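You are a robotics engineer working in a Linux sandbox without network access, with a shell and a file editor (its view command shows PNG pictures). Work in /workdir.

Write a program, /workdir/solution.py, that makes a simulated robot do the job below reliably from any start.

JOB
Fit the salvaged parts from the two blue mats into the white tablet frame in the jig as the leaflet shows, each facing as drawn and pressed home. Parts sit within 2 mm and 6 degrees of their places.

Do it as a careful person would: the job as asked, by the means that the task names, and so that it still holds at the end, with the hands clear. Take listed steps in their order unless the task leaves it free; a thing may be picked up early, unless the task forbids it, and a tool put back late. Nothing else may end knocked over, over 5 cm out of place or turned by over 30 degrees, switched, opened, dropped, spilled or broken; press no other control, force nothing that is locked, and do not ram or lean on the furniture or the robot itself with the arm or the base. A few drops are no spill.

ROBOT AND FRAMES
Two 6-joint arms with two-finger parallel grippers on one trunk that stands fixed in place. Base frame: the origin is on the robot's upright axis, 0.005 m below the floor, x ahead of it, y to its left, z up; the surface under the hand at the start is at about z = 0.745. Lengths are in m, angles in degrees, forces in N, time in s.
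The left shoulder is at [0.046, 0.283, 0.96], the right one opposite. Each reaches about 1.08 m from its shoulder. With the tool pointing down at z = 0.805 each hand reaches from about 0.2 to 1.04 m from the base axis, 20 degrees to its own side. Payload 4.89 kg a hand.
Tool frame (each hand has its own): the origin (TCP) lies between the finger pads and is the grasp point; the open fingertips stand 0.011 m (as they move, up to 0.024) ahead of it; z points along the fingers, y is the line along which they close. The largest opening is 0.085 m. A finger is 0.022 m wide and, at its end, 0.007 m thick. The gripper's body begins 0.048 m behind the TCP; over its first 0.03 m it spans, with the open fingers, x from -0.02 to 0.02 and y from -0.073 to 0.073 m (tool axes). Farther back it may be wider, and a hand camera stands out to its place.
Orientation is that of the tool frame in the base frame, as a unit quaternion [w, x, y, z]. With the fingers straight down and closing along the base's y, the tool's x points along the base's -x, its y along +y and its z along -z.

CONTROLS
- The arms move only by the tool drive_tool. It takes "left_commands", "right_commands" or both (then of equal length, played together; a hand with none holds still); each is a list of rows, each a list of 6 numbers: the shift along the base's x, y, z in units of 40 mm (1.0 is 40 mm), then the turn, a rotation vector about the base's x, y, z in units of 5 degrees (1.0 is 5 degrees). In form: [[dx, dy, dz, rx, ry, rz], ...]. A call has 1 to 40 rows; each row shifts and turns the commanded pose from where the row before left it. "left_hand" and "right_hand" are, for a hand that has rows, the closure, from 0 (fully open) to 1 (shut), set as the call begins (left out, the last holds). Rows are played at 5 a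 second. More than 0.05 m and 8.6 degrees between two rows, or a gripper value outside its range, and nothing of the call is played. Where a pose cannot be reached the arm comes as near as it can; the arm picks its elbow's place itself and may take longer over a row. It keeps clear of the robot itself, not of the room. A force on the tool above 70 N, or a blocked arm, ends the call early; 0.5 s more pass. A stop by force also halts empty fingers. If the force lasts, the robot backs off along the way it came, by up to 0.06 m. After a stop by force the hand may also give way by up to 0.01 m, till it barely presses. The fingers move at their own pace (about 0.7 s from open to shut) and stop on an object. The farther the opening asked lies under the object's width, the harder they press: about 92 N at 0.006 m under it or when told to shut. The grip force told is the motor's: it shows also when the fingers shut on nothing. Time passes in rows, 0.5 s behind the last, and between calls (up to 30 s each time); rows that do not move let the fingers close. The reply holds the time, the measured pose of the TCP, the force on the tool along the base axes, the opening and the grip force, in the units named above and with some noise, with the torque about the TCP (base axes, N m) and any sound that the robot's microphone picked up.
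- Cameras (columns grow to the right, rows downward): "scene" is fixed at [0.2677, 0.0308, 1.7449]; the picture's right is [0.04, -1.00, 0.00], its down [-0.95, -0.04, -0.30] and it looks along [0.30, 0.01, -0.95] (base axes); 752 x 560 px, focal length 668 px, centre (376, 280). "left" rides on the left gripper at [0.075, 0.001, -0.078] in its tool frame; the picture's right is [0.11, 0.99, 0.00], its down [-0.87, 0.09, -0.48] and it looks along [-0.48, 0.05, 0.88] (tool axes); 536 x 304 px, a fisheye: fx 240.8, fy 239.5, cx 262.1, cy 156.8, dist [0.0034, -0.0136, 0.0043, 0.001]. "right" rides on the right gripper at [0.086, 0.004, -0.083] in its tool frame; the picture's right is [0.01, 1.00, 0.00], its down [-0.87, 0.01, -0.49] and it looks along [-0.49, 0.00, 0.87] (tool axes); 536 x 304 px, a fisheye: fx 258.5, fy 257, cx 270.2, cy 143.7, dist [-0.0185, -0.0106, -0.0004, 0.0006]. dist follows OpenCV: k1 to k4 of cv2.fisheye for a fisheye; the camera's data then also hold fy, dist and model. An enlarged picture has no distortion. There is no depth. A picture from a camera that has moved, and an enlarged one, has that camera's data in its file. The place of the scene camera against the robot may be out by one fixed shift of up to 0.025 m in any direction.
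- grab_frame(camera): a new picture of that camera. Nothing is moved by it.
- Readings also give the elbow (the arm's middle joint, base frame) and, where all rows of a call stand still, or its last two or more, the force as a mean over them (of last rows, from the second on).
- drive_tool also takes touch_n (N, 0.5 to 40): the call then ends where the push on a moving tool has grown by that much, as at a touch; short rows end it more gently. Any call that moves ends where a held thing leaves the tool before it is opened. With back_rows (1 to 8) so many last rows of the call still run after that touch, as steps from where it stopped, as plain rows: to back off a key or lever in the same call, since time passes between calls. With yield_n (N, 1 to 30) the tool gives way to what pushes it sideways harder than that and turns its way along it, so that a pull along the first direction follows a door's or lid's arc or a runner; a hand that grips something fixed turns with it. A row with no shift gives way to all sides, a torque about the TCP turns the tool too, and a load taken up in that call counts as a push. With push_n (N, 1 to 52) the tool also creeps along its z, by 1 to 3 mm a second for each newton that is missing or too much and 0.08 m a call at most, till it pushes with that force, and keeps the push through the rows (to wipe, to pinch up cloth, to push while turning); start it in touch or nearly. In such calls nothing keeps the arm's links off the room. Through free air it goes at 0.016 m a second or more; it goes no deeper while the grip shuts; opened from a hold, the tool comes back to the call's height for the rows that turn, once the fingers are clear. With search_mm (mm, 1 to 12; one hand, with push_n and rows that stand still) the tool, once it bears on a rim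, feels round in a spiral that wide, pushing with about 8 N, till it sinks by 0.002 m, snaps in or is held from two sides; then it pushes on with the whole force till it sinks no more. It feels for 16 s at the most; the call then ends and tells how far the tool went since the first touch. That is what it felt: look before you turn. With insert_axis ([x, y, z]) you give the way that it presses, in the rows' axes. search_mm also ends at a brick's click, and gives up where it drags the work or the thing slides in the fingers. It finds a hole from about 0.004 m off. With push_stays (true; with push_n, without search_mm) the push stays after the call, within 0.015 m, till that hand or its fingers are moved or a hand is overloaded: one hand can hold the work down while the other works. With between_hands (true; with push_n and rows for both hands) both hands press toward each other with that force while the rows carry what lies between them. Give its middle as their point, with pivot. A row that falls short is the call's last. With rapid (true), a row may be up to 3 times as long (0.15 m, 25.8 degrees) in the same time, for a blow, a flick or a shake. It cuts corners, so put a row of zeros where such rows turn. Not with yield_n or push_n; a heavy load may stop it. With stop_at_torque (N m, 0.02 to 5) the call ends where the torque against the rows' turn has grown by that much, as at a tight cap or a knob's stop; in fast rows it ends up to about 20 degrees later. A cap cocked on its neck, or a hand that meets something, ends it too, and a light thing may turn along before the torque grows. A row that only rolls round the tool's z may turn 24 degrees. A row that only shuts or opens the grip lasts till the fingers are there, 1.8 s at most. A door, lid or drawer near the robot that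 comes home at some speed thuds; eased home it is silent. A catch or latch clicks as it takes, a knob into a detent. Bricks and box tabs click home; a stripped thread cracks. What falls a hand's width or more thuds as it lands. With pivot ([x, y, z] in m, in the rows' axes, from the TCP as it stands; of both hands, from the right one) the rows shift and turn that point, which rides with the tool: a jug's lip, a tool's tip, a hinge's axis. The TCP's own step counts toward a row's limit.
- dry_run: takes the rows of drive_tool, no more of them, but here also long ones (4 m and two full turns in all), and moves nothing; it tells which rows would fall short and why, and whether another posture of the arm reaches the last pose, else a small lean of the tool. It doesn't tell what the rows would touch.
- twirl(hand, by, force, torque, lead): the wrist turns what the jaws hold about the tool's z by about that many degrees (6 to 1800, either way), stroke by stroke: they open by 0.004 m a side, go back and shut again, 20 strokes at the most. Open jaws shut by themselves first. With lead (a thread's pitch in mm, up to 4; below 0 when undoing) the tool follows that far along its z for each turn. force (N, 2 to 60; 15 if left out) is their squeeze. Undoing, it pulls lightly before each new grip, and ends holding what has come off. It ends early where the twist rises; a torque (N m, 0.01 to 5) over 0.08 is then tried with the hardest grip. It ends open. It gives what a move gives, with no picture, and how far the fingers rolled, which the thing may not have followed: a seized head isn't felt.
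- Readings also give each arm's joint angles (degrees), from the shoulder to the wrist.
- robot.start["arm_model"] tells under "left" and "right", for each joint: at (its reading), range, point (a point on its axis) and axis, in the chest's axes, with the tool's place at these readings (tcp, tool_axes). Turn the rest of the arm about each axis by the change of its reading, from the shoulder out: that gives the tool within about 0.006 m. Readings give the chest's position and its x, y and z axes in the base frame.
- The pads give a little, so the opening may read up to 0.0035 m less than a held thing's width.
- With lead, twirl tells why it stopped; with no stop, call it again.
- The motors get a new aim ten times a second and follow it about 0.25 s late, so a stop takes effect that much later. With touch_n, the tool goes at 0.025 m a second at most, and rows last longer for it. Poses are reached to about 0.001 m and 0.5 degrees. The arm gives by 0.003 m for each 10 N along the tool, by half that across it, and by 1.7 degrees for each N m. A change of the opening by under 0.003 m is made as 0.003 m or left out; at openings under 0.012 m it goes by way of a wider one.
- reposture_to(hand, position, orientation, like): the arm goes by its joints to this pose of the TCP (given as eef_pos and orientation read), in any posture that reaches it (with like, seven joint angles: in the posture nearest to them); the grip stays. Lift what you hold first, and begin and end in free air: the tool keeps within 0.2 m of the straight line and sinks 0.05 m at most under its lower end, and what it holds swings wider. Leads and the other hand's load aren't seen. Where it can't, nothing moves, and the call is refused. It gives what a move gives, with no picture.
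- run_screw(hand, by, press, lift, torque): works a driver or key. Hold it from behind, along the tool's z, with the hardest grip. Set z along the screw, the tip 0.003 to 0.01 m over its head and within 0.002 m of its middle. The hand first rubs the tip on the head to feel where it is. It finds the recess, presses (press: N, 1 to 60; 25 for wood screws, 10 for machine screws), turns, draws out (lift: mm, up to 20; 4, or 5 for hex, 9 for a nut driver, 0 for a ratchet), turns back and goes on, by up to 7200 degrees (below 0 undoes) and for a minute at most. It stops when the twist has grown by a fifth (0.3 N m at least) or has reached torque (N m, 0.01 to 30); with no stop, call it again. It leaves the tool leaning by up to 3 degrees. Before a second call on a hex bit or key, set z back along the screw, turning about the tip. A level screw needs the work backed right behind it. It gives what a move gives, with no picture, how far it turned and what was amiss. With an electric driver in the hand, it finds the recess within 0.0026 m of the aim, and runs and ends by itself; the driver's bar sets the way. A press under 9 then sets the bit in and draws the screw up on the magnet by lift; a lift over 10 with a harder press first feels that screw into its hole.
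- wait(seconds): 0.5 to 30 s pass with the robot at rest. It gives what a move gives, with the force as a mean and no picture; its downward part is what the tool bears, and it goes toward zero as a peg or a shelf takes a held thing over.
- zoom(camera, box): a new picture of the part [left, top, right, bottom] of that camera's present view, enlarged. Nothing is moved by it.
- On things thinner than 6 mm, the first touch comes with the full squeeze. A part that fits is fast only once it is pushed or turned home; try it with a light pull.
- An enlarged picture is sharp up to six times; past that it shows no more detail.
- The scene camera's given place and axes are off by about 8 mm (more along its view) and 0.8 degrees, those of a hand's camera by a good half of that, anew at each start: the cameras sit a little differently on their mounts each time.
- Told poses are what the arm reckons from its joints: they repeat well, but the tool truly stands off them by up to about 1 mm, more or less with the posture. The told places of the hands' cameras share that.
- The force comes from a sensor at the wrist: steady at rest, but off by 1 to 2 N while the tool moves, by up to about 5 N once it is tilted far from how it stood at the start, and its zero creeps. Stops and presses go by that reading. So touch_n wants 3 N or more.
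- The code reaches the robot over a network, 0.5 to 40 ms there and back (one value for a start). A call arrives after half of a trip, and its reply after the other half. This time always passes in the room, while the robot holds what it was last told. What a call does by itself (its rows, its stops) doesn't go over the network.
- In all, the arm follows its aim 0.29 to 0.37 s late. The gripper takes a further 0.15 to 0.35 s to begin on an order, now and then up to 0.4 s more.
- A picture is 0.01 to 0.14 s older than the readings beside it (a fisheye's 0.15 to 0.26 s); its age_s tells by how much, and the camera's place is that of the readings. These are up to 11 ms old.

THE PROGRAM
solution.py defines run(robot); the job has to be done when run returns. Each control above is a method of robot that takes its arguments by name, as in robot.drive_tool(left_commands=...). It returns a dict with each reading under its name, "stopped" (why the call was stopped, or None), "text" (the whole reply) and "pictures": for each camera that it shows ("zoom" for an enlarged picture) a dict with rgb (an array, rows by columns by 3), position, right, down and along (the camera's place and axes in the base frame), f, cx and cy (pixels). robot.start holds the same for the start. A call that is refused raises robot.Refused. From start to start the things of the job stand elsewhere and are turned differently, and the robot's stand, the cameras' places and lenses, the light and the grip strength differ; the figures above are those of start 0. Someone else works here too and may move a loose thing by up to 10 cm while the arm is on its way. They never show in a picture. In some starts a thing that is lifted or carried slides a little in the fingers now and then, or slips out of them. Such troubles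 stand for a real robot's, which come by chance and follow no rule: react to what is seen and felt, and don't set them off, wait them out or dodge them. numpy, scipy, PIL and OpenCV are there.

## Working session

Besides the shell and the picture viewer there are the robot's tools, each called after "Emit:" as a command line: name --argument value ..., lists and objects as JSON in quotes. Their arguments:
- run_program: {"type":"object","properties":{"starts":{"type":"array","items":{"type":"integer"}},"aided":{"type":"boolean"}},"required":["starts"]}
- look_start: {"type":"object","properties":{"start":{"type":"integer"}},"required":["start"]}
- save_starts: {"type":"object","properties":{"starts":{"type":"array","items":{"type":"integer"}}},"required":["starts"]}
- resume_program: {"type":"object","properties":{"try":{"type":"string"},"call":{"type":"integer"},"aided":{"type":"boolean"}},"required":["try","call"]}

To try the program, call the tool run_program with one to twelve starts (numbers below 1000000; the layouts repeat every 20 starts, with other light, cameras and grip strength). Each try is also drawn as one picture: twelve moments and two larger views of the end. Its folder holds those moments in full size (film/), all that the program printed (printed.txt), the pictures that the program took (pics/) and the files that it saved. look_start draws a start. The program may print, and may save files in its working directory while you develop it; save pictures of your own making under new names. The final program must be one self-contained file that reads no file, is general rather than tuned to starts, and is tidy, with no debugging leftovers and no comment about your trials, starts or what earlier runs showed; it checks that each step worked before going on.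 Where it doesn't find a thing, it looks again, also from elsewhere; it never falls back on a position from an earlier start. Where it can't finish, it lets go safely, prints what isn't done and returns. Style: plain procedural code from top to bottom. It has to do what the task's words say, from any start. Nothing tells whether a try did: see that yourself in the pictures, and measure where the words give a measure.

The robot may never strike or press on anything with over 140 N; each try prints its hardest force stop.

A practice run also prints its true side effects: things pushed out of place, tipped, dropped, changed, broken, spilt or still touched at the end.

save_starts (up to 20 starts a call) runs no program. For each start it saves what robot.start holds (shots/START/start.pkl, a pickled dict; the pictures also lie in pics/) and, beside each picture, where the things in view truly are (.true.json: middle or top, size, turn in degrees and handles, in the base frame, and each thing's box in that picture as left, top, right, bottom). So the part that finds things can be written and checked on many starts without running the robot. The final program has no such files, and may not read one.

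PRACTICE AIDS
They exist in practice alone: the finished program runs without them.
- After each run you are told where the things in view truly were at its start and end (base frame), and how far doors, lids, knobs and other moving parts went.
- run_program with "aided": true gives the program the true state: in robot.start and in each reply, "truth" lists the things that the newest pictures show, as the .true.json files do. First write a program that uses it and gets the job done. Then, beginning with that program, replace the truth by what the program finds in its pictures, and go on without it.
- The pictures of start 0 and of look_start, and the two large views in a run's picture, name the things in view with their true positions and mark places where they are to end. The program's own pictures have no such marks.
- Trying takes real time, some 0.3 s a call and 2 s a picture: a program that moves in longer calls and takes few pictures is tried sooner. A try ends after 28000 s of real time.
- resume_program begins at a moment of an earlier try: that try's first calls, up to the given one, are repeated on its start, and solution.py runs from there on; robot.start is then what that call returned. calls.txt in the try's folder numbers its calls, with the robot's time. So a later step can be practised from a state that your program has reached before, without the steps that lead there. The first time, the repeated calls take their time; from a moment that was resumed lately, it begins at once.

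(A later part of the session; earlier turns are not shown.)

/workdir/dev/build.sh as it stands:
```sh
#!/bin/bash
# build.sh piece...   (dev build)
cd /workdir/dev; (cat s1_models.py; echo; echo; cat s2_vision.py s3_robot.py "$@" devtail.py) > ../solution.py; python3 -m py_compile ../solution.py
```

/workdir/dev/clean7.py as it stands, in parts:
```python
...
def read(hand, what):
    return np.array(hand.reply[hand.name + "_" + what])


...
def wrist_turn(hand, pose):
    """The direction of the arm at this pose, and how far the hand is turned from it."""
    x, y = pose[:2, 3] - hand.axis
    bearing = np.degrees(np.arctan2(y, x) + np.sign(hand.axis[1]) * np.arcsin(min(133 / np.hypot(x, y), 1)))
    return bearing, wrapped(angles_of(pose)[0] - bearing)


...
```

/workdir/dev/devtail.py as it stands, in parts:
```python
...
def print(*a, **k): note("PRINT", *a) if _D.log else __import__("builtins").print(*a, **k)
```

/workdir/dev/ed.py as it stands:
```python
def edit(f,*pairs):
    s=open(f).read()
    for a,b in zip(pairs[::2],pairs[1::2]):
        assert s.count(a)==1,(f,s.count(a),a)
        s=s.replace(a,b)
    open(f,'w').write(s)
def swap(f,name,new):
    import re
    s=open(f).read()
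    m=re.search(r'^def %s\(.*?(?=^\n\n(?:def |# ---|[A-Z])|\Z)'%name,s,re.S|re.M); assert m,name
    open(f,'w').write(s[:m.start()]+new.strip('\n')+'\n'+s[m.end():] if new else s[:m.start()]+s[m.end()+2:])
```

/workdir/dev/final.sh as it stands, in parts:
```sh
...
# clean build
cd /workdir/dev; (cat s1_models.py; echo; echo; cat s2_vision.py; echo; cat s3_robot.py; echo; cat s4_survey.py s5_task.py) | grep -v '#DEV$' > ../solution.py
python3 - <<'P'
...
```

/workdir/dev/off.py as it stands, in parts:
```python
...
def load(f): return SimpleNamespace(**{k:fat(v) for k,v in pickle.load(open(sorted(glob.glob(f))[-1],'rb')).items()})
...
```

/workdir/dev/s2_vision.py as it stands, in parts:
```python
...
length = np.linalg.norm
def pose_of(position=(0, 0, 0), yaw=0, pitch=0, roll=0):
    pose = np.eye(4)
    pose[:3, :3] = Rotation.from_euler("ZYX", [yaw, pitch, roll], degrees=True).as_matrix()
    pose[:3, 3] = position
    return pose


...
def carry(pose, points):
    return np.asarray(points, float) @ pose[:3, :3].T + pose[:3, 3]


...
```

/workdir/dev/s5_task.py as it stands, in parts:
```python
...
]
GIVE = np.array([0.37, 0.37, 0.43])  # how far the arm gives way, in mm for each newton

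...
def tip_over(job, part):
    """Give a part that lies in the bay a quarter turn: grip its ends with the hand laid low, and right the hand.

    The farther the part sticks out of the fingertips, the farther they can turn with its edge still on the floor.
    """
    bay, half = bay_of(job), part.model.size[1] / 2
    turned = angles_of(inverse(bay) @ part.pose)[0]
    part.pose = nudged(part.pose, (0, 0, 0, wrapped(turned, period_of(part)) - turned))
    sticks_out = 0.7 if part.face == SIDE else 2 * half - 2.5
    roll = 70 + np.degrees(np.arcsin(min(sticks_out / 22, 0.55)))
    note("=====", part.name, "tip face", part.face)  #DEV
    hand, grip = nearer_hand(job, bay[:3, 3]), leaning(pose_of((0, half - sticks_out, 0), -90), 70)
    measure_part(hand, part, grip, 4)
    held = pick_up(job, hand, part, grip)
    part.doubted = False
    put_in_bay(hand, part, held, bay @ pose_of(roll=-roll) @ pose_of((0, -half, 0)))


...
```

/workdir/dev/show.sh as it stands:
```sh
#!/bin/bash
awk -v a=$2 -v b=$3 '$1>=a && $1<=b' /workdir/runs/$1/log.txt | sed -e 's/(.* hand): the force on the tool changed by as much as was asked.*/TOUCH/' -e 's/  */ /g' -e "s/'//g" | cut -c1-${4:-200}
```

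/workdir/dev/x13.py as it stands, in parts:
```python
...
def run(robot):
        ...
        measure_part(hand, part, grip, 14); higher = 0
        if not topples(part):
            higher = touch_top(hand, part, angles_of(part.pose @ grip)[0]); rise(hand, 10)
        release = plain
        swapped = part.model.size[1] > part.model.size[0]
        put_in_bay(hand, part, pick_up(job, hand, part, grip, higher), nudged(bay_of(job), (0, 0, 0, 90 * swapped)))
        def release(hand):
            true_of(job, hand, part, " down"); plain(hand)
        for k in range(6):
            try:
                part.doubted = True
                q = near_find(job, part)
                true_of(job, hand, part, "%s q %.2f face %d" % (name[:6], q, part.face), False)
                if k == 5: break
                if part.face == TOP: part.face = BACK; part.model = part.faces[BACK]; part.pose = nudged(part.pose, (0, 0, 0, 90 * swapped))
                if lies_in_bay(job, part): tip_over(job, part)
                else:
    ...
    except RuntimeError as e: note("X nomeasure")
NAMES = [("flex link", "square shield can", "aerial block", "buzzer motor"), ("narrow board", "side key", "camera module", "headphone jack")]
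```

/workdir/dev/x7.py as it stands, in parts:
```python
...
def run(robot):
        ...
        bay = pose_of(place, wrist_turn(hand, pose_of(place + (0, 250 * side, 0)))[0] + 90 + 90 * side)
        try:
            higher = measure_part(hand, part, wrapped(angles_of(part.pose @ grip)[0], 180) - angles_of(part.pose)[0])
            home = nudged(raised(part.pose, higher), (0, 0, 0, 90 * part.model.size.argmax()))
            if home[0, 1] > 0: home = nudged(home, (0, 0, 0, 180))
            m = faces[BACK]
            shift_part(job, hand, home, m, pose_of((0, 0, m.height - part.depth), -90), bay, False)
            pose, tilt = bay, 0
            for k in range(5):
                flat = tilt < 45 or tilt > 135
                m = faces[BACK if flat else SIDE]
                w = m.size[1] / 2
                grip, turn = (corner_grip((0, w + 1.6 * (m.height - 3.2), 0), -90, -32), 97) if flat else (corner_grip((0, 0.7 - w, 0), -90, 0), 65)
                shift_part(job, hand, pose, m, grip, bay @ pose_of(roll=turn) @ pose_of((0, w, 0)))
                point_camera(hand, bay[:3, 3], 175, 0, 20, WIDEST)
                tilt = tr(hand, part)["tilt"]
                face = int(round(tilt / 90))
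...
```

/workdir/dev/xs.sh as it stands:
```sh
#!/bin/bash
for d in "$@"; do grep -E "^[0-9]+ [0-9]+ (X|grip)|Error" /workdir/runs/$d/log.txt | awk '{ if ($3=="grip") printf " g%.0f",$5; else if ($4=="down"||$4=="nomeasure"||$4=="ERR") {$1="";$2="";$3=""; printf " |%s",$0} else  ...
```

Emit:
run_program --starts '[304,316]' --aided true

```text
start 304: the program ran to its end; ended at 1403 s after 653 calls; force stops 0; side effects: none; picture: runs/038_start304/film.png
truly, at the start (base frame, m): flat tablet battery middle [0.616, 0.447, 0.751], turned 113.0 degrees; flat tablet battery middle [0.622, 0.341, 0.751], turned 73.0 degrees; black tablet speaker middle [0.425, 0.433, 0.751], turned 73.0 degrees; black tablet speaker middle [0.694, -0.158, 0.751], turned 1.0 degrees; green main board middle [0.51, 0.379, 0.751], turned 86.0 degrees; teal charging board middle [0.433, 0.38, 0.75], turned -1.0 degrees; long shield can middle [0.622, -0.154, 0.75], turned 84.0 degrees; square shield can middle [0.618, -0.221, 0.75], turned 103.0 degrees; orange flex link middle [0.547, -0.171, 0.75], turned 99.0 degrees; white headphone jack middle [0.477, -0.168, 0.752], turned 86.0 degrees; gold aerial block middle [0.696, -0.259, 0.751], turned -24.0 degrees; camera module middle [0.473, -0.242, 0.752], turned 76.0 degrees; red buzzer motor middle [0.55, -0.26, 0.751], turned 85.0 degrees; narrow blue board middle [0.626, -0.282, 0.75], turned -26.0 degrees; grey side key middle [0.436, 0.316, 0.751], turned 119.0 degrees; green parts mat middle [0.59, -0.443, 0.744], turned -99.0 degrees
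truly, at the end (base frame, m): flat tablet battery middle [0.616, 0.447, 0.751], turned 113.0 degrees; flat tablet battery middle [0.622, 0.341, 0.751], turned 73.0 degrees; black tablet speaker middle [0.425, 0.433, 0.751], turned 73.0 degrees; black tablet speaker middle [0.694, -0.158, 0.751], turned 1.0 degrees; green main board middle [0.51, 0.379, 0.751], turned 86.0 degrees; teal charging board middle [0.433, 0.38, 0.75], turned -1.0 degrees; long shield can middle [0.622, -0.154, 0.75], turned 84.0 degrees; square shield can middle [0.618, -0.221, 0.75], turned 103.0 degrees; orange flex link middle [0.547, -0.171, 0.75], turned 99.0 degrees; white headphone jack middle [0.502, -0.143, 0.747], turned -176.0 degrees; gold aerial block middle [0.696, -0.259, 0.751], turned -24.0 degrees; camera module middle [0.498, -0.216, 0.748], turned -106.0 degrees; red buzzer motor middle [0.55, -0.26, 0.751], turned 85.0 degrees; narrow blue board middle [0.651, -0.257, 0.744], turned -175.0 degrees; grey side key middle [0.462, 0.341, 0.744], turned 30.0 degrees; blue parts mat middle [0.583, -0.218, 0.744], turned -89.0 degrees

start 316: the program ran to its end; ended at 922 s after 432 calls; force stops 0; side effects: none; picture: runs/038_start316/film.png
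truly, at the start (base frame, m): flat tablet battery middle [0.547, -0.377, 0.758], turned 72.0 degrees; flat tablet battery middle [0.53, -0.484, 0.758], turned 102.0 degrees; black tablet speaker middle [0.375, -0.329, 0.759], turned -82.0 degrees; black tablet speaker middle [0.364, -0.396, 0.759], turned -106.0 degrees; green main board middle [0.437, -0.408, 0.758], turned -104.0 degrees; teal charging board middle [0.574, 0.278, 0.758], turned -67.0 degrees; long shield can middle [0.512, 0.262, 0.757], turned -58.0 degrees; square shield can middle [0.538, 0.202, 0.757], turned 135.0 degrees; orange flex link middle [0.464, 0.213, 0.757], turned -44.0 degrees; white headphone jack middle [0.406, 0.187, 0.759], turned -61.0 degrees; gold aerial block middle [0.575, 0.152, 0.758], turned -34.0 degrees; camera module middle [0.504, 0.138, 0.759], turned -82.0 degrees; red buzzer motor middle [0.441, 0.123, 0.759], turned -61.0 degrees; narrow blue board middle [0.62, 0.199, 0.758], turned -61.0 degrees; grey side key middle [0.354, -0.455, 0.759], turned -127.0 degrees; bare tablet frame middle [0.548, -0.111, 0.76], turned -94.0 degrees
truly, at the end (base frame, m): flat tablet battery middle [0.547, -0.377, 0.758], turned 72.0 degrees; flat tablet battery middle [0.53, -0.484, 0.758], turned 102.0 degrees; black tablet speaker middle [0.375, -0.329, 0.759], turned -82.0 degrees; black tablet speaker middle [0.364, -0.396, 0.759], turned -106.0 degrees; green main board middle [0.437, -0.408, 0.758], turned -104.0 degrees; teal charging board middle [0.574, 0.278, 0.758], turned -67.0 degrees; long shield can middle [0.512, 0.261, 0.757], turned -58.0 degrees; square shield can middle [0.564, 0.228, 0.751], turned -99.0 degrees; orange flex link middle [0.489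, 0.239, 0.751], turned -8.0 degrees; white headphone jack middle [0.406, 0.187, 0.759], turned -61.0 degrees; gold aerial block middle [0.596, 0.115, 0.747], turned -79.0 degrees; camera module middle [0.504, 0.138, 0.759], turned -82.0 degrees; red buzzer motor middle [0.457, 0.07, 0.752], turned 2.0 degrees; narrow blue board middle [0.62, 0.199, 0.758], turned -61.0 degrees; grey side key middle [0.354, -0.455, 0.759], turned -127.0 degrees; blue parts mat middle [0.512, 0.19, 0.751], turned -61.0 degrees
```

```bash
/workdir/dev/xs.sh 038_start304 038_start316
```

```text
 g22
87 narrow q 1.10 face 0 0 [0 1 2] g0 | ERR the fingers did not get the narrow board
103 narrow q 1.10 face 0 0 [ 0 -0 2] g0 | ERR the fingers did not get the narrow board
119 narrow q 1.08 face 0 0 [-2 -0 2] g0 | ERR the fingers did not get the narrow board
135 narrow q 1.10 face 0 0 [-2 -1 2] g0 | ERR the fingers did not get the narrow board
151 narrow q 1.10 face 0 0 [-2 -1 2] g0 | ERR the fingers did not get the narrow board
167 narrow q 1.07 face 0 0 [-2 -1 2] g49 g79
202 side k q 0.85 face 2 0 [-1 1 3] g15 | down 74 [-1 2 3]
226 side k q 0.80 face 1 90 [-1 2 2] g21 | down 161 [0 1 3]
250 side k q 0.85 face 2 180 [0 3 3] g19 | down 106 [-1 2 3]
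274 side k q 0.83 face 1 90 [-1 3 2] g18 | down 19 [-1 1 3]
298 side k q 0.92 face 2 0 [-1 2 3] g17 | down 74 [-1 3 3]
322 side k q 0.88 face 1 90 [0 4 2] g18 g17
361 camera q 1.08 face 0 0 [-1 1 3] g19 | down 90 [-1 4 5]
385 camera q 0.65 face 1 90 [-1 4 5] g40 | down 162 [-1 3 5]
409 camera q 0.76 face 2 180 [-1 3 3] g40 | down 90 [-1 5 6]
433 camera q 0.62 face 1 90 [-1 5 5] g40 | down 18 [-1 4 4]
457 camera q 1.10 face 0 0 [-1 4 3] g15 | down 90 [-1 5 5]
481 camera q 0.59 face 1 90 [-1 5 5] g30 g51
520 headph q 1.10 face 0 0 [-1 -0 3] g16 | down 87 [-1 3 5]
544 headph q 0.91 face 1 90 [-3 3 5] g16 | down 161 [-2 5 4]
568 headph q 0.82 face 2 180 [-2 5 3] g19 | down 93 [-2 3 5]
592 headph q 0.92 face 1 90 [-1 3 5] g17 | down 18 [-1 6 4]
616 headph q 1.10 face 0 0 [-1 6 3] g22 | down 87 [0 3 5]
640 headph q 0.80 face 1 90 [0 3 5] g29 g19
87 flex l q 0.95 face 0 0 [-0 -1 2] g0 | ERR the fingers did not get the flex link
103 flex l q 1.12 face 0 0 [ 2 -2 2] g0 | ERR the fingers did not get the flex link
119 flex l q 1.11 face 0 0 [ 2 -2 2] g0 | ERR the fingers did not get the flex link
135 flex l q 1.12 face 0 0 [ 2 -2 2] g0 | ERR the fingers did not get the flex link
151 flex l q 1.12 face 0 0 [ 2 -2 2] g0 | ERR the fingers did not get the flex link
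167 flex l q 1.12 face 0 0 [ 2 -3 2] g21 g18
208 square q 0.85 face 0 0 [-0 0 1] g0 | ERR the fingers did not get the square shield can
224 square q 0.84 face 0 0 [-0 -1 1] g0 | ERR the fingers did not get the square shield can
240 square q 0.82 face 0 0 [-0 0 1] g0 | ERR the fingers did not get the square shield can
256 square q 0.87 face 0 0 [-0 -1 1] g0 | ERR the fingers did not get the square shield can
272 square q 0.90 face 0 0 [-0 -1 1] g0 | ERR the fingers did not get the square shield can
288 square q 0.90 face 0 0 [ 1 -1 1] g18 g18
329 aerial q 1.00 face 0 0 [-0 -1 2] g0 | ERR the fingers did not get the aerial block
345 aerial q 1.06 face 0 0 [-2 -1 2] g0 | ERR the fingers did not get the aerial block
361 aerial q 1.15 face 0 0 [-7 -2 2] g0 | ERR the fingers did not get the aerial block
377 aerial q 1.15 face 0 0 [-13 -4 2] g0 | ERR the fingers did not get the aerial block
393 aerial q 1.13 face 0 0 [-18 -5 2] g0 | ERR the fingers did not get the aerial block
408 aerial q 0.93 face 0 0 [-18 -5 2] g23 | ERR the right arm was stopped: stopped in row 15 (right hand): the held thing left the tool; the commanded pose is now the measured one g17
raise arm was stopped: %s" % (hand.name, hand.reply["stopped"]))
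RuntimeError: arm was stopped: stopped in row 5 (right hand): the held thing left the tool; the commanded pose is now the measured one
raise arm was stopped: %s" % (hand.name, hand.reply["stopped"]))
RuntimeError: arm was stopped: stopped in row 5 (right hand): the held thing left the tool; the commanded pose is now the measured one
```

```bash
cd /workdir/dev; grep -h "calibrate" ../runs/038*/log.txt | cut -c1-140; ./show.sh 038_start304 88 96 120; ./show.sh 038_start304 207 211 120;  ./show.sh 038_start316 213 217 120; grep -h "grip " ../runs/038_start304/log.txt | sed -n '7p;8p' | cut -c1-100; ls ../runs/038_start304/film
```

```text
20 34 calibrate left 6 [ 3.79 -3.27 -4.95 -0.26  0.02  0.23] 976.157 <601.53 82.35 751.87 | -86.59 0.05 -0.05>
36 65 calibrate right 6 [ 2.76  0.2   3.13 -0.44  0.18  0.62] 978.113 <602.07 81.94 751.82 | -86.60 0.02 0.03>
19 32 calibrate left 6 [ 1.28 -1.82  1.64  0.04 -0.04 -0.46] 974.334 <548.54 -109.85 759.25 | -94.08 0.07 0.06>
35 62 calibrate right 6 [-0.42  1.77 10.1  -0.48  0.06  0.13] 976.000 <548.44 -110.10 759.28 | -94.12 -0.01 -0.02>
88 198 . l 21 {left_hand: 0.0} [616.2 128.4 825.6] [ 0.2 -0.3 1.8] w 85.1 g 0 
89 198 see 0.802 <0.01 0.40 0.09 | -0.11 0.03 -0.04>
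90 200 . l 5 [616. 82.4 790.8] [ 0.4 -0.1 0.7] w 85.1 g 0 
91 200 see 0.774 <-0.17 0.37 -0.23 | 0.07 -0.06 -0.12>
91 200 seen <616.64 82.52 751.45 | -175.12 0.00 0.00> moved <-0.08 0.38 -0.68 | -0.11 0.00 0.00>
92 203 . l 11 {left_hand: 0.62} [615.1 103.6 788.6] [1.6 0.2 3.3] w 32.3 g 0 
93 204 . l 1 {left_hand: 0.62} [615. 103.5 788.5] [1.3 0. 3.4] w 32.3 g 0 
94 207 . l 23 {touch_n: 4} [615. 103.5 776.6] [ 1. -0.1 4.4] w 32.3 g 0 stopped in row 15 TOUCH
95 208 . l 2 [615.2 103.7 775.5] [ 0.5 -0.2 7.8] w 32.3 g 0 
96 210 . l 1 {left_hand: 0.74} [615.3 103.8 775.7] [ 0. -0.5 9. ] w 22.4 g 0 
207 465 . l 11 {left_hand: 0.68} [617. 100.6 789.1] [-0.1 -0.5 3.7] w 28.2 g 0 
208 466 . l 1 {left_hand: 0.68} [617. 100.5 789. ] [ 0.1 -0.4 3.7] w 28.2 g 0 
209 470 . l 22 {touch_n: 4} [616.6 100.9 774.3] [ 0.6 -0.9 5.7] w 28.2 g 0 stopped in row 18 TOUCH
210 471 . l 2 [617. 100.9 773.5] [ 0.8 -1.5 8.2] w 28.2 g 0 
211 472 . l 1 {left_hand: 0.79} [617. 100.7 773.7] [1.2 0. 9.6] w 20.5 g 15 
211 472 grip -0.020 14.9 depth -7.933 [1.2 0. 9.6] <13.44 0.00 -25.09 | 90.00 0.00 -70.00>
213 464 . r 11 {right_hand: 0.71} [ 559.9 -135.9 795.7] [ 0.9 3.2 -1.6] w 25.2 g 0 
214 465 . r 1 {right_hand: 0.71} [ 559.8 -135.8 795.6] [ 1. 3.3 -1.9] w 25.2 g 0 
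215 469 . r 22 {touch_n: 4} [ 559.9 -135.4 783.4] [ 1.2 3.3 -0.6] w 25.2 g 0 stopped in row 15 TOUCH
216 470 . r 2 [ 559.9 -135.4 782.4] [0.3 3.4 2.7] w 25.2 g 0 
217 471 . r 1 {right_hand: 0.83} [ 560. -135.5 782.5] [0.4 4.5 2. ] w 15.1 g 0 
172 388 grip -0.171 48.9 depth 2.511 [ 1.3 -0.9  5.7] <0.96 -0.00 -23.86 | -180.00 0.00 0.00>
188 422 grip -0.304 78.7 depth 4.353 [ 0.4 -0.9  1.9] <0.26 -0.00 -24.78 | -90.00 0.00 0.00>
00_0s.png
01_37s.png
02_78s.png
03_152s.png
04_224s.png
05_327s.png
06_460s.png
07_635s.png
08_882s.png
09_1035s.png
10_1218s.png
11_1403s.png
```

```bash
cd /workdir/dev; python3 - <<'E'
from ed import *
edit('s5_task.py',"roll = 70 + np.degrees(np.arcsin(min(sticks_out / 22, 0.55)))","roll = LOWEST_LEAN + np.degrees(np.arcsin(min(sticks_out / 22, 0.57)))",
"-90), 70)","-90), LOWEST_LEAN)",
"GIVE = np.array","LOWEST_LEAN = 66  # leant farther, the gripper's body would meet the frame's rim\nGIVE = np.array")
edit('x13.py','''("narrow board", "side key", "camera module", "headphone jack")''','''("narrow board", "charging board", "long shield can")''',"range(6)","range(5)","k == 5","k == 4")
E
./build.sh s4_survey.py s5_task.py x13.py
```

```text
(no output)
```

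Emit:
run_program --starts '[304,316]' --aided true

```text
start 304: the program ran to its end; ended at 1021 s after 452 calls; force stops 0; side effects: none; picture: runs/039_start304/film.png
truly, at the start (base frame, m): flat tablet battery middle [0.616, 0.447, 0.751], turned 113.0 degrees; flat tablet battery middle [0.622, 0.341, 0.751], turned 73.0 degrees; black tablet speaker middle [0.425, 0.433, 0.751], turned 73.0 degrees; black tablet speaker middle [0.694, -0.158, 0.751], turned 1.0 degrees; green main board middle [0.51, 0.379, 0.751], turned 86.0 degrees; teal charging board middle [0.433, 0.38, 0.75], turned -1.0 degrees; long shield can middle [0.622, -0.154, 0.75], turned 84.0 degrees; square shield can middle [0.618, -0.221, 0.75], turned 103.0 degrees; orange flex link middle [0.547, -0.171, 0.75], turned 99.0 degrees; white headphone jack middle [0.477, -0.168, 0.752], turned 86.0 degrees; gold aerial block middle [0.696, -0.259, 0.751], turned -24.0 degrees; camera module middle [0.473, -0.242, 0.752], turned 76.0 degrees; red buzzer motor middle [0.55, -0.26, 0.751], turned 85.0 degrees; narrow blue board middle [0.626, -0.282, 0.75], turned -26.0 degrees; grey side key middle [0.436, 0.316, 0.751], turned 119.0 degrees; green parts mat middle [0.59, -0.443, 0.744], turned -99.0 degrees
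truly, at the end (base frame, m): flat tablet battery middle [0.616, 0.447, 0.751], turned 113.0 degrees; flat tablet battery middle [0.622, 0.341, 0.751], turned 73.0 degrees; black tablet speaker middle [0.425, 0.433, 0.751], turned 73.0 degrees; black tablet speaker middle [0.694, -0.158, 0.751], turned 1.0 degrees; green main board middle [0.51, 0.379, 0.751], turned 86.0 degrees; teal charging board middle [0.458, 0.406, 0.744], turned -175.0 degrees; long shield can middle [0.647, -0.129, 0.743], turned -4.0 degrees; square shield can middle [0.618, -0.221, 0.75], turned 103.0 degrees; orange flex link middle [0.547, -0.171, 0.75], turned 99.0 degrees; white headphone jack middle [0.477, -0.168, 0.752], turned 86.0 degrees; gold aerial block middle [0.696, -0.259, 0.751], turned -24.0 degrees; camera module middle [0.473, -0.242, 0.752], turned 76.0 degrees; red buzzer motor middle [0.55, -0.26, 0.751], turned 85.0 degrees; narrow blue board middle [0.653, -0.256, 0.747], turned -175.0 degrees; grey side key middle [0.436, 0.316, 0.751], turned 119.0 degrees; blue parts mat middle [0.583, -0.218, 0.744], turned -89.0 degrees

start 316: the program ran to its end; ended at 1237 s after 568 calls; force stops 0; side effects: none; picture: runs/039_start316/film.png
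truly, at the start (base frame, m): flat tablet battery middle [0.547, -0.377, 0.758], turned 72.0 degrees; flat tablet battery middle [0.53, -0.484, 0.758], turned 102.0 degrees; black tablet speaker middle [0.375, -0.329, 0.759], turned -82.0 degrees; black tablet speaker middle [0.364, -0.396, 0.759], turned -106.0 degrees; green main board middle [0.437, -0.408, 0.758], turned -104.0 degrees; teal charging board middle [0.574, 0.278, 0.758], turned -67.0 degrees; long shield can middle [0.512, 0.262, 0.757], turned -58.0 degrees; square shield can middle [0.538, 0.202, 0.757], turned 135.0 degrees; orange flex link middle [0.464, 0.213, 0.757], turned -44.0 degrees; white headphone jack middle [0.406, 0.187, 0.759], turned -61.0 degrees; gold aerial block middle [0.575, 0.152, 0.758], turned -34.0 degrees; camera module middle [0.504, 0.138, 0.759], turned -82.0 degrees; red buzzer motor middle [0.441, 0.123, 0.759], turned -61.0 degrees; narrow blue board middle [0.62, 0.199, 0.758], turned -61.0 degrees; grey side key middle [0.354, -0.455, 0.759], turned -127.0 degrees; bare tablet frame middle [0.548, -0.111, 0.76], turned -94.0 degrees
truly, at the end (base frame, m): flat tablet battery middle [0.547, -0.377, 0.758], turned 72.0 degrees; flat tablet battery middle [0.53, -0.484, 0.758], turned 102.0 degrees; black tablet speaker middle [0.375, -0.329, 0.759], turned -82.0 degrees; black tablet speaker middle [0.364, -0.396, 0.759], turned -106.0 degrees; green main board middle [0.437, -0.408, 0.758], turned -104.0 degrees; teal charging board middle [0.574, 0.278, 0.758], turned -67.0 degrees; long shield can middle [0.512, 0.262, 0.757], turned -58.0 degrees; square shield can middle [0.564, 0.228, 0.751], turned -114.0 degrees; orange flex link middle [0.499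, 0.208, 0.751], turned -11.0 degrees; white headphone jack middle [0.407, 0.186, 0.759], turned -61.0 degrees; gold aerial block middle [0.601, 0.177, 0.751], turned -98.0 degrees; camera module middle [0.504, 0.138, 0.759], turned -82.0 degrees; red buzzer motor middle [0.521, 0.027, 0.76], turned 161.0 degrees; narrow blue board middle [0.621, 0.199, 0.758], turned -59.0 degrees; grey side key middle [0.353, -0.456, 0.759], turned -127.0 degrees; blue parts mat middle [0.513, 0.189, 0.751], turned -61.0 degrees
```

```bash
/workdir/dev/xs.sh 039_start304 039_start316 | cut -c1-110
```

```text
 g22
87 narrow q 1.10 face 0 0 [-1 -0 2] g19 | down 85 [-1 -0 5]
111 narrow q 0.77 face 1 90 [-1 -0 5] g16 | down 158 [-1 5 3]
135 narrow q 0.97 face 2 180 [-1 5 2] g18 | down 95 [0 2 5]
159 narrow q 1.01 face 0 0 [-1 8 2] g16 | down 85 [-1 3 5]
183 narrow q 0.76 face 1 90 [-1 3 5] g78 g15
222 chargi q 1.05 face 0 0 [-1 -0 2] g17 | down 101 [-1 4 10]
246 chargi q 0.87 face 2 180 [-0 11 2] g16 | down 79 [-1 3 10]
270 chargi q 1.01 face 0 0 [-1 11 2] g14 | down 101 [-1 3 10]
294 chargi q 0.79 face 2 180 [-1 12 2] g22 | down 79 [-1 2 10]
318 chargi q 1.00 face 0 0 [-0 11 2] g17 g21
359 long s q 0.88 face 0 0 [-1 1 1] g17 | down 101 [0 3 9]
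383 long s q 0.90 face 2 180 [-0 11 1] g0 | ERR the fingers did not get the long shield can
399 long s q 0.79 face 2 180 [-4 16 1] g15 | down 79 [0 3 9]
423 long s q 0.84 face 0 0 [-0 11 1] g0 | ERR the fingers did not get the long shield can
439 long s q 0.79 face 0 0 [-3 13 1] g19 g17
87 flex l q 1.12 face 0 0 [1 0 2] g18 | down 94 [ 1 -1 6]
111 flex l q 0.82 face 1 90 [ 1 -1 6] g18 | down 158 [1 6 4]
135 flex l q 0.74 face 2 180 [1 5 2] g18 | down 89 [-1 1 6]
159 flex l q 0.83 face 1 90 [-1 1 6] g18 | down 21 [-0 5 4]
183 flex l q 1.11 face 0 0 [0 4 2] g18 g18
224 square q 0.88 face 0 0 [-0 0 1] g0 | ERR the fingers did not get the square shield can
240 square q 0.97 face 0 0 [-1 2 1] g0 | ERR the fingers did not get the square shield can
256 square q 0.88 face 0 0 [-1 2 1] g0 | ERR the fingers did not get the square shield can
272 square q 0.89 face 0 0 [-1 2 1] g0 | ERR the fingers did not get the square shield can
288 square q 0.92 face 0 0 [-1 2 1] g19 g17
329 aerial q 1.13 face 0 0 [-0 -1 2] g18 | down 91 [-1 2 7]
353 aerial q 0.91 face 1 90 [0 2 6] g18 | down 159 [-0 5 4]
377 aerial q 0.76 face 2 180 [-1 4 2] g18 | down 89 [0 1 6]
401 aerial q 0.78 face 1 90 [0 1 6] g19 | down 21 [-0 5 4]
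425 aerial q 1.15 face 0 0 [-0 5 2] g18 g17
464 buzzer q 0.98 face 0 0 [-0 0 3] g17 | down 94 [1 5 7]
488 buzzer q 0.68 face 1 90 [1 4 6] g17 | down 159 [ 0 10 5]
512 buzzer q 0.70 face 2 180 [-0 11 3] g16 | down 86 [-1 3 7]
536 buzzer q 0.63 face 1 90 [-1 3 6] g17 | down 22 [1 7 5]
560 buzzer q 1.04 face 0 0 [0 9 3] g14 | ERR the right arm was stopped: stopped in row 10 (right hand): the he
```

```bash
cd /workdir/dev; ./show.sh 039_start316 228 233 110 | grep -v "r 1 {right_hand: 0.7"; ./show.sh 039_start316 247 249 110; ./show.sh 039_start316 94 96 110; ./show.sh 039_start304 366 368 110;  ./show.sh 039_start304 390 392 110; grep -h "calibrate right" ../runs/039*/log.txt | cut -c70-140
```

```text
228 500 see 0.929 <0.23 0.24 -0.58 | -0.01 -0.05 1.30>
228 500 seen <563.74 -110.94 758.11 | -8.33 0.00 0.00> moved <0.30 0.24 -0.34 | 0.13 0.00 0.00>
229 503 . r 11 {right_hand: 0.71} [ 561.3 -135.7 796.1] [ 0. 3.4 -1.3] w 24.8 g 0 
231 509 . r 22 {touch_n: 4} [ 561.2 -135.6 778.9] [0.8 3.6 0. ] w 24.8 g 0 stopped in row 20 TOUCH
232 510 . r 2 [ 561.2 -135.6 778.7] [0.2 3.1 4.5] w 24.8 g 0 
233 512 . r 1 {right_hand: 0.83} [ 561. -135.4 779. ] [ 1.4 3.4 -0.7] w 14.5 g 0 stopped in row 1 (right hand)
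247 544 . r 23 {touch_n: 4} [ 556.9 -129.2 793.9] [ 1.2 3.2 -1.6] w 24.8 g 0 the right forearm leant on someth
248 545 . r 2 [ 556.8 -129.3 791.9] [ 1.2 3.4 -1.7] w 24.8 g 0 hardest press of base, trunk or arm so far: 61 
249 546 . r 1 {right_hand: 0.83} [ 556.8 -129.3 791.9] [ 1.1 3.5 -1.8] w 14.7 g 0 hardest press of base, trunk
94 201 . r 22 {touch_n: 4} [ 561.4 -129.9 778. ] [ 0.5 3.7 -1. ] w 46.0 g 0 stopped in row 22 TOUCH
95 202 . r 2 [ 561.4 -129.9 777.7] [0.3 3.8 3.6] w 46.0 g 0 
96 203 . r 1 {right_hand: 0.58} [ 561.5 -130.3 778.3] [0.4 3.3 4.6] w 38.9 g 18 
96 203 grip -0.080 18.3 depth -7.334 [0.4 3.3 4.6] <9.24 -0.00 -25.04 | 90.00 0.00 -66.00>
366 827 . l 22 {touch_n: 4} [616.6 104.5 771. ] [ 1.8 -0.1 4.3] w 32.6 g 0 stopped in row 22 TOUCH
367 828 . l 2 [616.6 104.5 770.8] [ 0.9 -0.2 8.8] w 32.6 g 0 
368 829 . l 1 {left_hand: 0.74} [616.2 104.6 771.3] [-1.2 -0.3 10.3] w 25.3 g 17 
368 829 grip -0.096 17.1 depth -7.572 [-1.2 -0.3 10.3] <8.55 0.00 -28.32 | 90.00 0.00 -66.00>
390 879 . l 22 {touch_n: 4} [616.6 96.4 771.1] [ 1.4 -0.7 4.6] w 32.6 g 0 stopped in row 21 TOUCH
391 880 . l 2 [616.6 96.5 770.9] [ 0.7 -0.5 9. ] w 32.6 g 0 
392 882 . l 1 {left_hand: 0.74} [616. 96.7 771.5] [0.7 0.1 4. ] w 21.1 g 0 stopped in row 1 (left hand): the h
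 <602.05 81.96 751.73 | -86.60 0.13 0.20>
 <548.39 -110.20 759.05 | -94.04 -0.03 0.12>
```

```bash
cd /workdir/dev; ./show.sh 039_start316 245 247 420; grep -c "leant on\|hardest press of" ../runs/0*/log.txt | grep -v ":0"; grep -h "leant on" ../runs/0*/log.txt | cut -c1-60 | head; cat ../runs/039_start316/printed.txt
```

```text
245 538 . r 11 {right_hand: 0.71} [ 554. -129.9 796. ] [ 0.6 3.1 -1.6] w 24.8 g 0 
246 538 . r 1 {right_hand: 0.71} [ 554. -129.8 795.9] [ 0.7 3.1 -1.7] w 24.8 g 0 
247 544 . r 23 {touch_n: 4} [ 556.9 -129.2 793.9] [ 1.2 3.2 -1.6] w 24.8 g 0 the right forearm leant on something, up to 80 N / hardest press of base, trunk or arm so far: 61 N / stops so far: 1 / stopped in row 19 (right hand): the arm was blocked (forearm on something outside); the commanded pose is now the measured one
../runs/039_start316/log.txt:251
247 544    . r 23 {'touch_n': 4} [ 556.9 -129.2  793.9] [ 1.
263 577    . r 23 {'touch_n': 4} [ 556.  -127.6  794. ] [ 0.
279 612    . r 24 {'touch_n': 4} [ 556.5 -127.2  792.2] [ 0.
```

View /workdir/runs/039_start316/film.png

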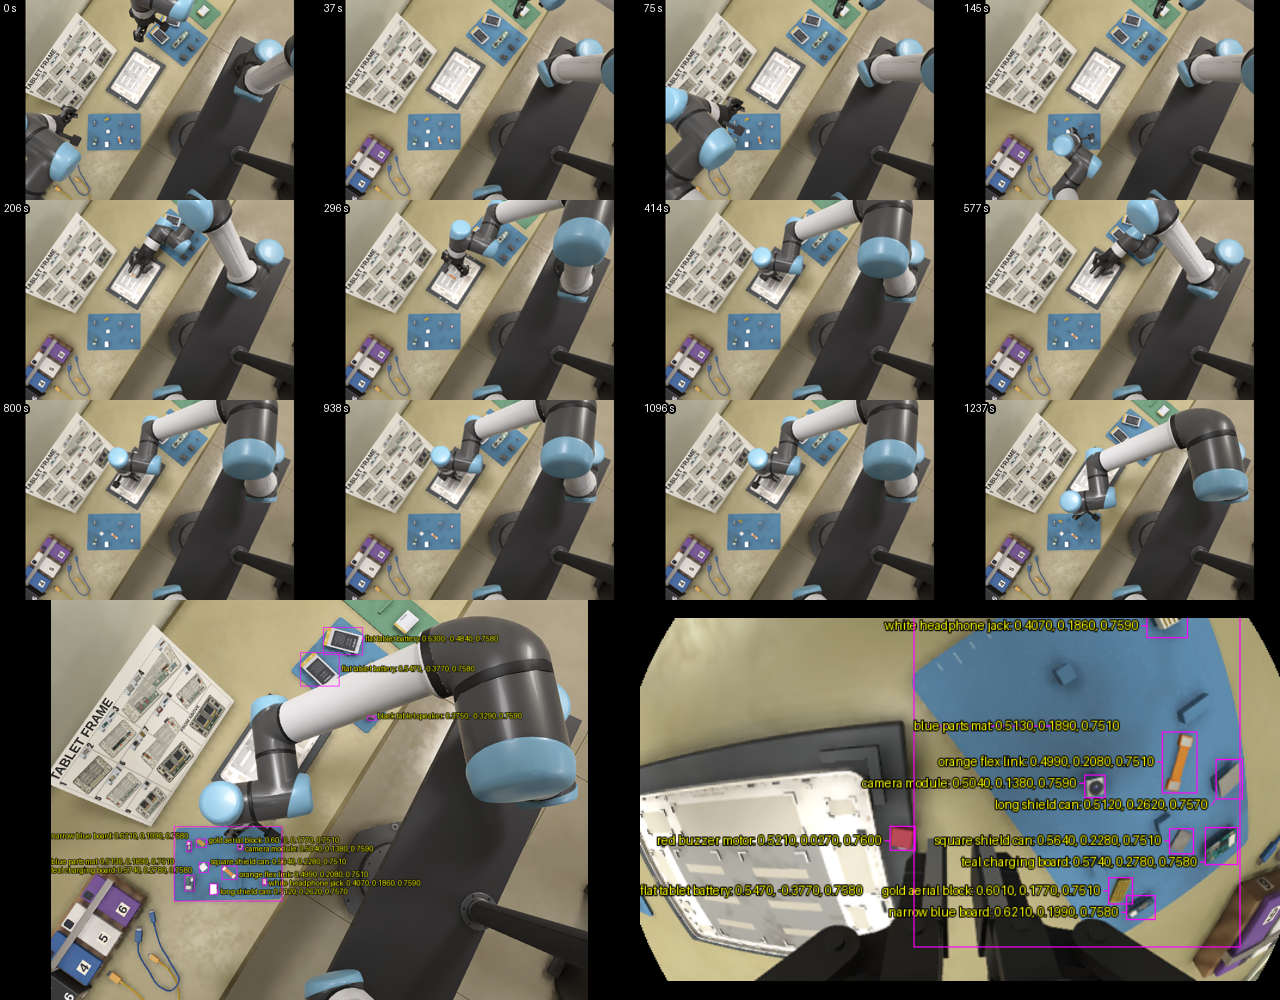

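```bash
cd /workdir/dev; grep -h " seen " ../runs/039_start316/log.txt | cut -c1-70 | sed -n '2,11p'; cat > a.py <<'E'
exec(open('/workdir/dev/off.py').read())
s=pickle.load(open('/workdir/shots/16/start.pkl','rb')); m=s['arm_model']['right']
print(np.array(m['point'])*1000, np.array(m['axis']), np.array(m['tcp'])*1000)
hand=SimpleNamespace(axis=1000*np.array(m['point'][0][:2]))
for yaw in (0,-4,-8,-12,-16,-20,-24,-30):
    tool=pose_of((556.9,-129.2,778),yaw-90,66); w=carry(tool,(0,0,255)); b=wrist_turn(hand,pose_of(w))[0]
    n=carry(pose_of(yaw=b),(0,1,0)); j5=np.cross(tool[:3,2],n); j5/=length(j5); j5*=-np.sign(j5@carry(pose_of(yaw=b),(1,0,0)))
    print(yaw,round(b,1),w,w+100*j5)
E
python3 a.py
```

```text
91 192 seen <563.94 -110.91 759.11 | -9.02 0.00 0.00> moved <0.23 0.31
115 245 seen <563.93 -111.69 757.04 | -8.41 0.00 0.00> moved <-0.06 -0
139 298 seen <564.62 -105.07 757.49 | -8.37 0.00 0.00> moved <-0.11 0.
163 350 seen <563.32 -109.31 758.59 | -8.24 0.00 0.00> moved <0.11 0.3
201 438 seen <538.84 202.37 755.82 | -135.11 0.00 0.00> moved <-0.03 0
228 500 seen <563.74 -110.94 758.11 | -8.33 0.00 0.00> moved <0.30 0.2
244 534 seen <563.55 -108.33 758.29 | -24.65 0.00 0.00> moved <0.22 -0
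260 568 seen <563.51 -108.25 758.22 | -24.64 0.00 0.00> moved <0.24 0.
276 603 seen <563.56 -108.00 758.55 | -24.60 0.00 0.00> moved <0.11 0.
306 673 seen <575.96 151.80 756.29 | 146.48 0.00 0.00> moved <-0.88 0.
[[  60.  -420.     0. ]
 [  90.9 -285.5    0. ]
 [  90.9 -285.5    0. ]
 [ 137.1 -430.6  417.9]
 [ 505.6 -515.4  314.4]
 [ 534.1 -391.6  314.4]
 [ 631.6 -414.   214.5]] [[ 0.    0.    1.  ]
 [ 0.22  0.97  0.  ]
 [ 0.    0.    0.  ]
 [ 0.22  0.97  0.  ]
 [-0.22 -0.97  0.  ]
 [-0.97  0.22 -0.  ]
 [ 0.    0.   -1.  ]] [ 631.8 -414.    72.5]
0 -8.8 [ 556.9  -362.15  881.72] [ 463.41 -347.72  914.14]
-4 -9.0 [ 540.65 -361.59  881.72] [ 443.73 -346.21  900.98]
-8 -9.1 [ 524.48 -359.89  881.72] [ 425.84 -344.05  886.12]
-12 -9.1 [ 508.47 -357.06  881.72] [ 410.36 -341.37  870.39]
-16 -8.9 [ 492.69 -353.13  881.72] [ 397.49 -338.22  854.97]
-20 -8.5 [ 477.23 -348.11  881.72] [ 386.93 -334.56  840.94]
-24 -8.0 [ 462.15 -342.01  881.72] [ 377.99 -330.23  829.01]
-30 -6.7 [ 440.42 -330.94  881.72] [ 366.14 -322.18  815.34]
```

```bash
cd /workdir/dev; ls; wc -l s*.py; cat final.sh build.sh
```

```text
L5.pkl
PP.pkl
PW.pkl
a.py
a2.py
b1.py
b2.py
b2a.py
b3.py
base.py
build.sh
cases.pkl
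clean7.py
devtail.py
e1.py
e2.py
e3.py
e4.py
ed.py
final.sh
fit2.py
fitframe.py
frame0.pkl
fv.py
geo.py
off.py
old
old2
old3
old4
old5
old6
old7
parts1.py
parts2.py
ps.py
pv.py
q.py
s1_models.py
s2_vision.py
s3_robot.py
s4_survey.py
s5_task.py
seats.py
show.sh
sm.py
sm7.py
sq.sh
t1.py
t10.py
t11.py
t12.py
t13.py
t14.py
t15.py
t2.py
t3.py
t4.py
t5.py
t6.py
t7.py
t8.py
t9.py
tr.py
viz.py
x1.py
x10.py
x11.py
x12.py
x13.py
x2.py
x3.py
x4.py
x5.py
x6.py
x7.py
x8.py
x9.py
xs.sh
   94 s1_models.py
  386 s2_vision.py
  175 s3_robot.py
  290 s4_survey.py
  544 s5_task.py
   24 seats.py
   48 sm.py
   13 sm7.py
 1574 total
#!/bin/bash
# clean build
cd /workdir/dev; (cat s1_models.py; echo; echo; cat s2_vision.py; echo; cat s3_robot.py; echo; cat s4_survey.py s5_task.py) | grep -v '#DEV$' > ../solution.py
python3 - <<'P'
import ast,builtins,re
s=open('/workdir/solution.py').read(); t=ast.parse(s)
top={n.name for n in t.body if isinstance(n,ast.FunctionDef)}
for n in t.body:
    if isinstance(n,ast.Assign): top|={x.id for x in ast.walk(n) if isinstance(x,ast.Name) and isinstance(x.ctx,ast.Store)}
    if isinstance(n,(ast.Import,ast.ImportFrom)): top|={a.asname or a.name for a in n.names}
loads={x.id for x in ast.walk(t) if isinstance(x,ast.Name) and isinstance(x.ctx,ast.Load)}
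print('unused top',top-loads)
for f in t.body:
    if isinstance(f,ast.FunctionDef):
        st={x.id for x in ast.walk(f) if isinstance(x,ast.Name) and isinstance(x.ctx,ast.Store)}|{x.arg for x in ast.walk(f) if isinstance(x,ast.arg)}|{x.name for x in ast.walk(f) if isinstance(x,ast.FunctionDef) and x is not f}
        ld={x.id for x in ast.walk(f) if isinstance(x,ast.Name) and isinstance(x.ctx,ast.Load)}
        if st-ld-{'_'}: print(f.name,'unused',st-ld-{'_'})
        if ld-st-top-set(dir(builtins)): print(f.name,'undefined',ld-st-top-set(dir(builtins)))
        if st&top: print(f.name,'shadows',st&top)
attrs={k.arg for x in ast.walk(t) if isinstance(x,ast.Call) and getattr(x.func,'id','')=='SimpleNamespace' for k in x.keywords if k.arg}
print('unused attrs',attrs-{x.attr for x in ast.walk(t) if isinstance(x,ast.Attribute) and isinstance(x.ctx,ast.Load)})
print('long',[i+1 for i,l in enumerate(s.split('\n')) if len(l)>120],'lines',s.count('\n'),'blank3',len(re.findall(r'\n{4}',s)))
P
#!/bin/bash
# build.sh piece...   (dev build)
cd /workdir/dev; (cat s1_models.py; echo; echo; cat s2_vision.py s3_robot.py "$@" devtail.py) > ../solution.py; python3 -m py_compile ../solution.py
```

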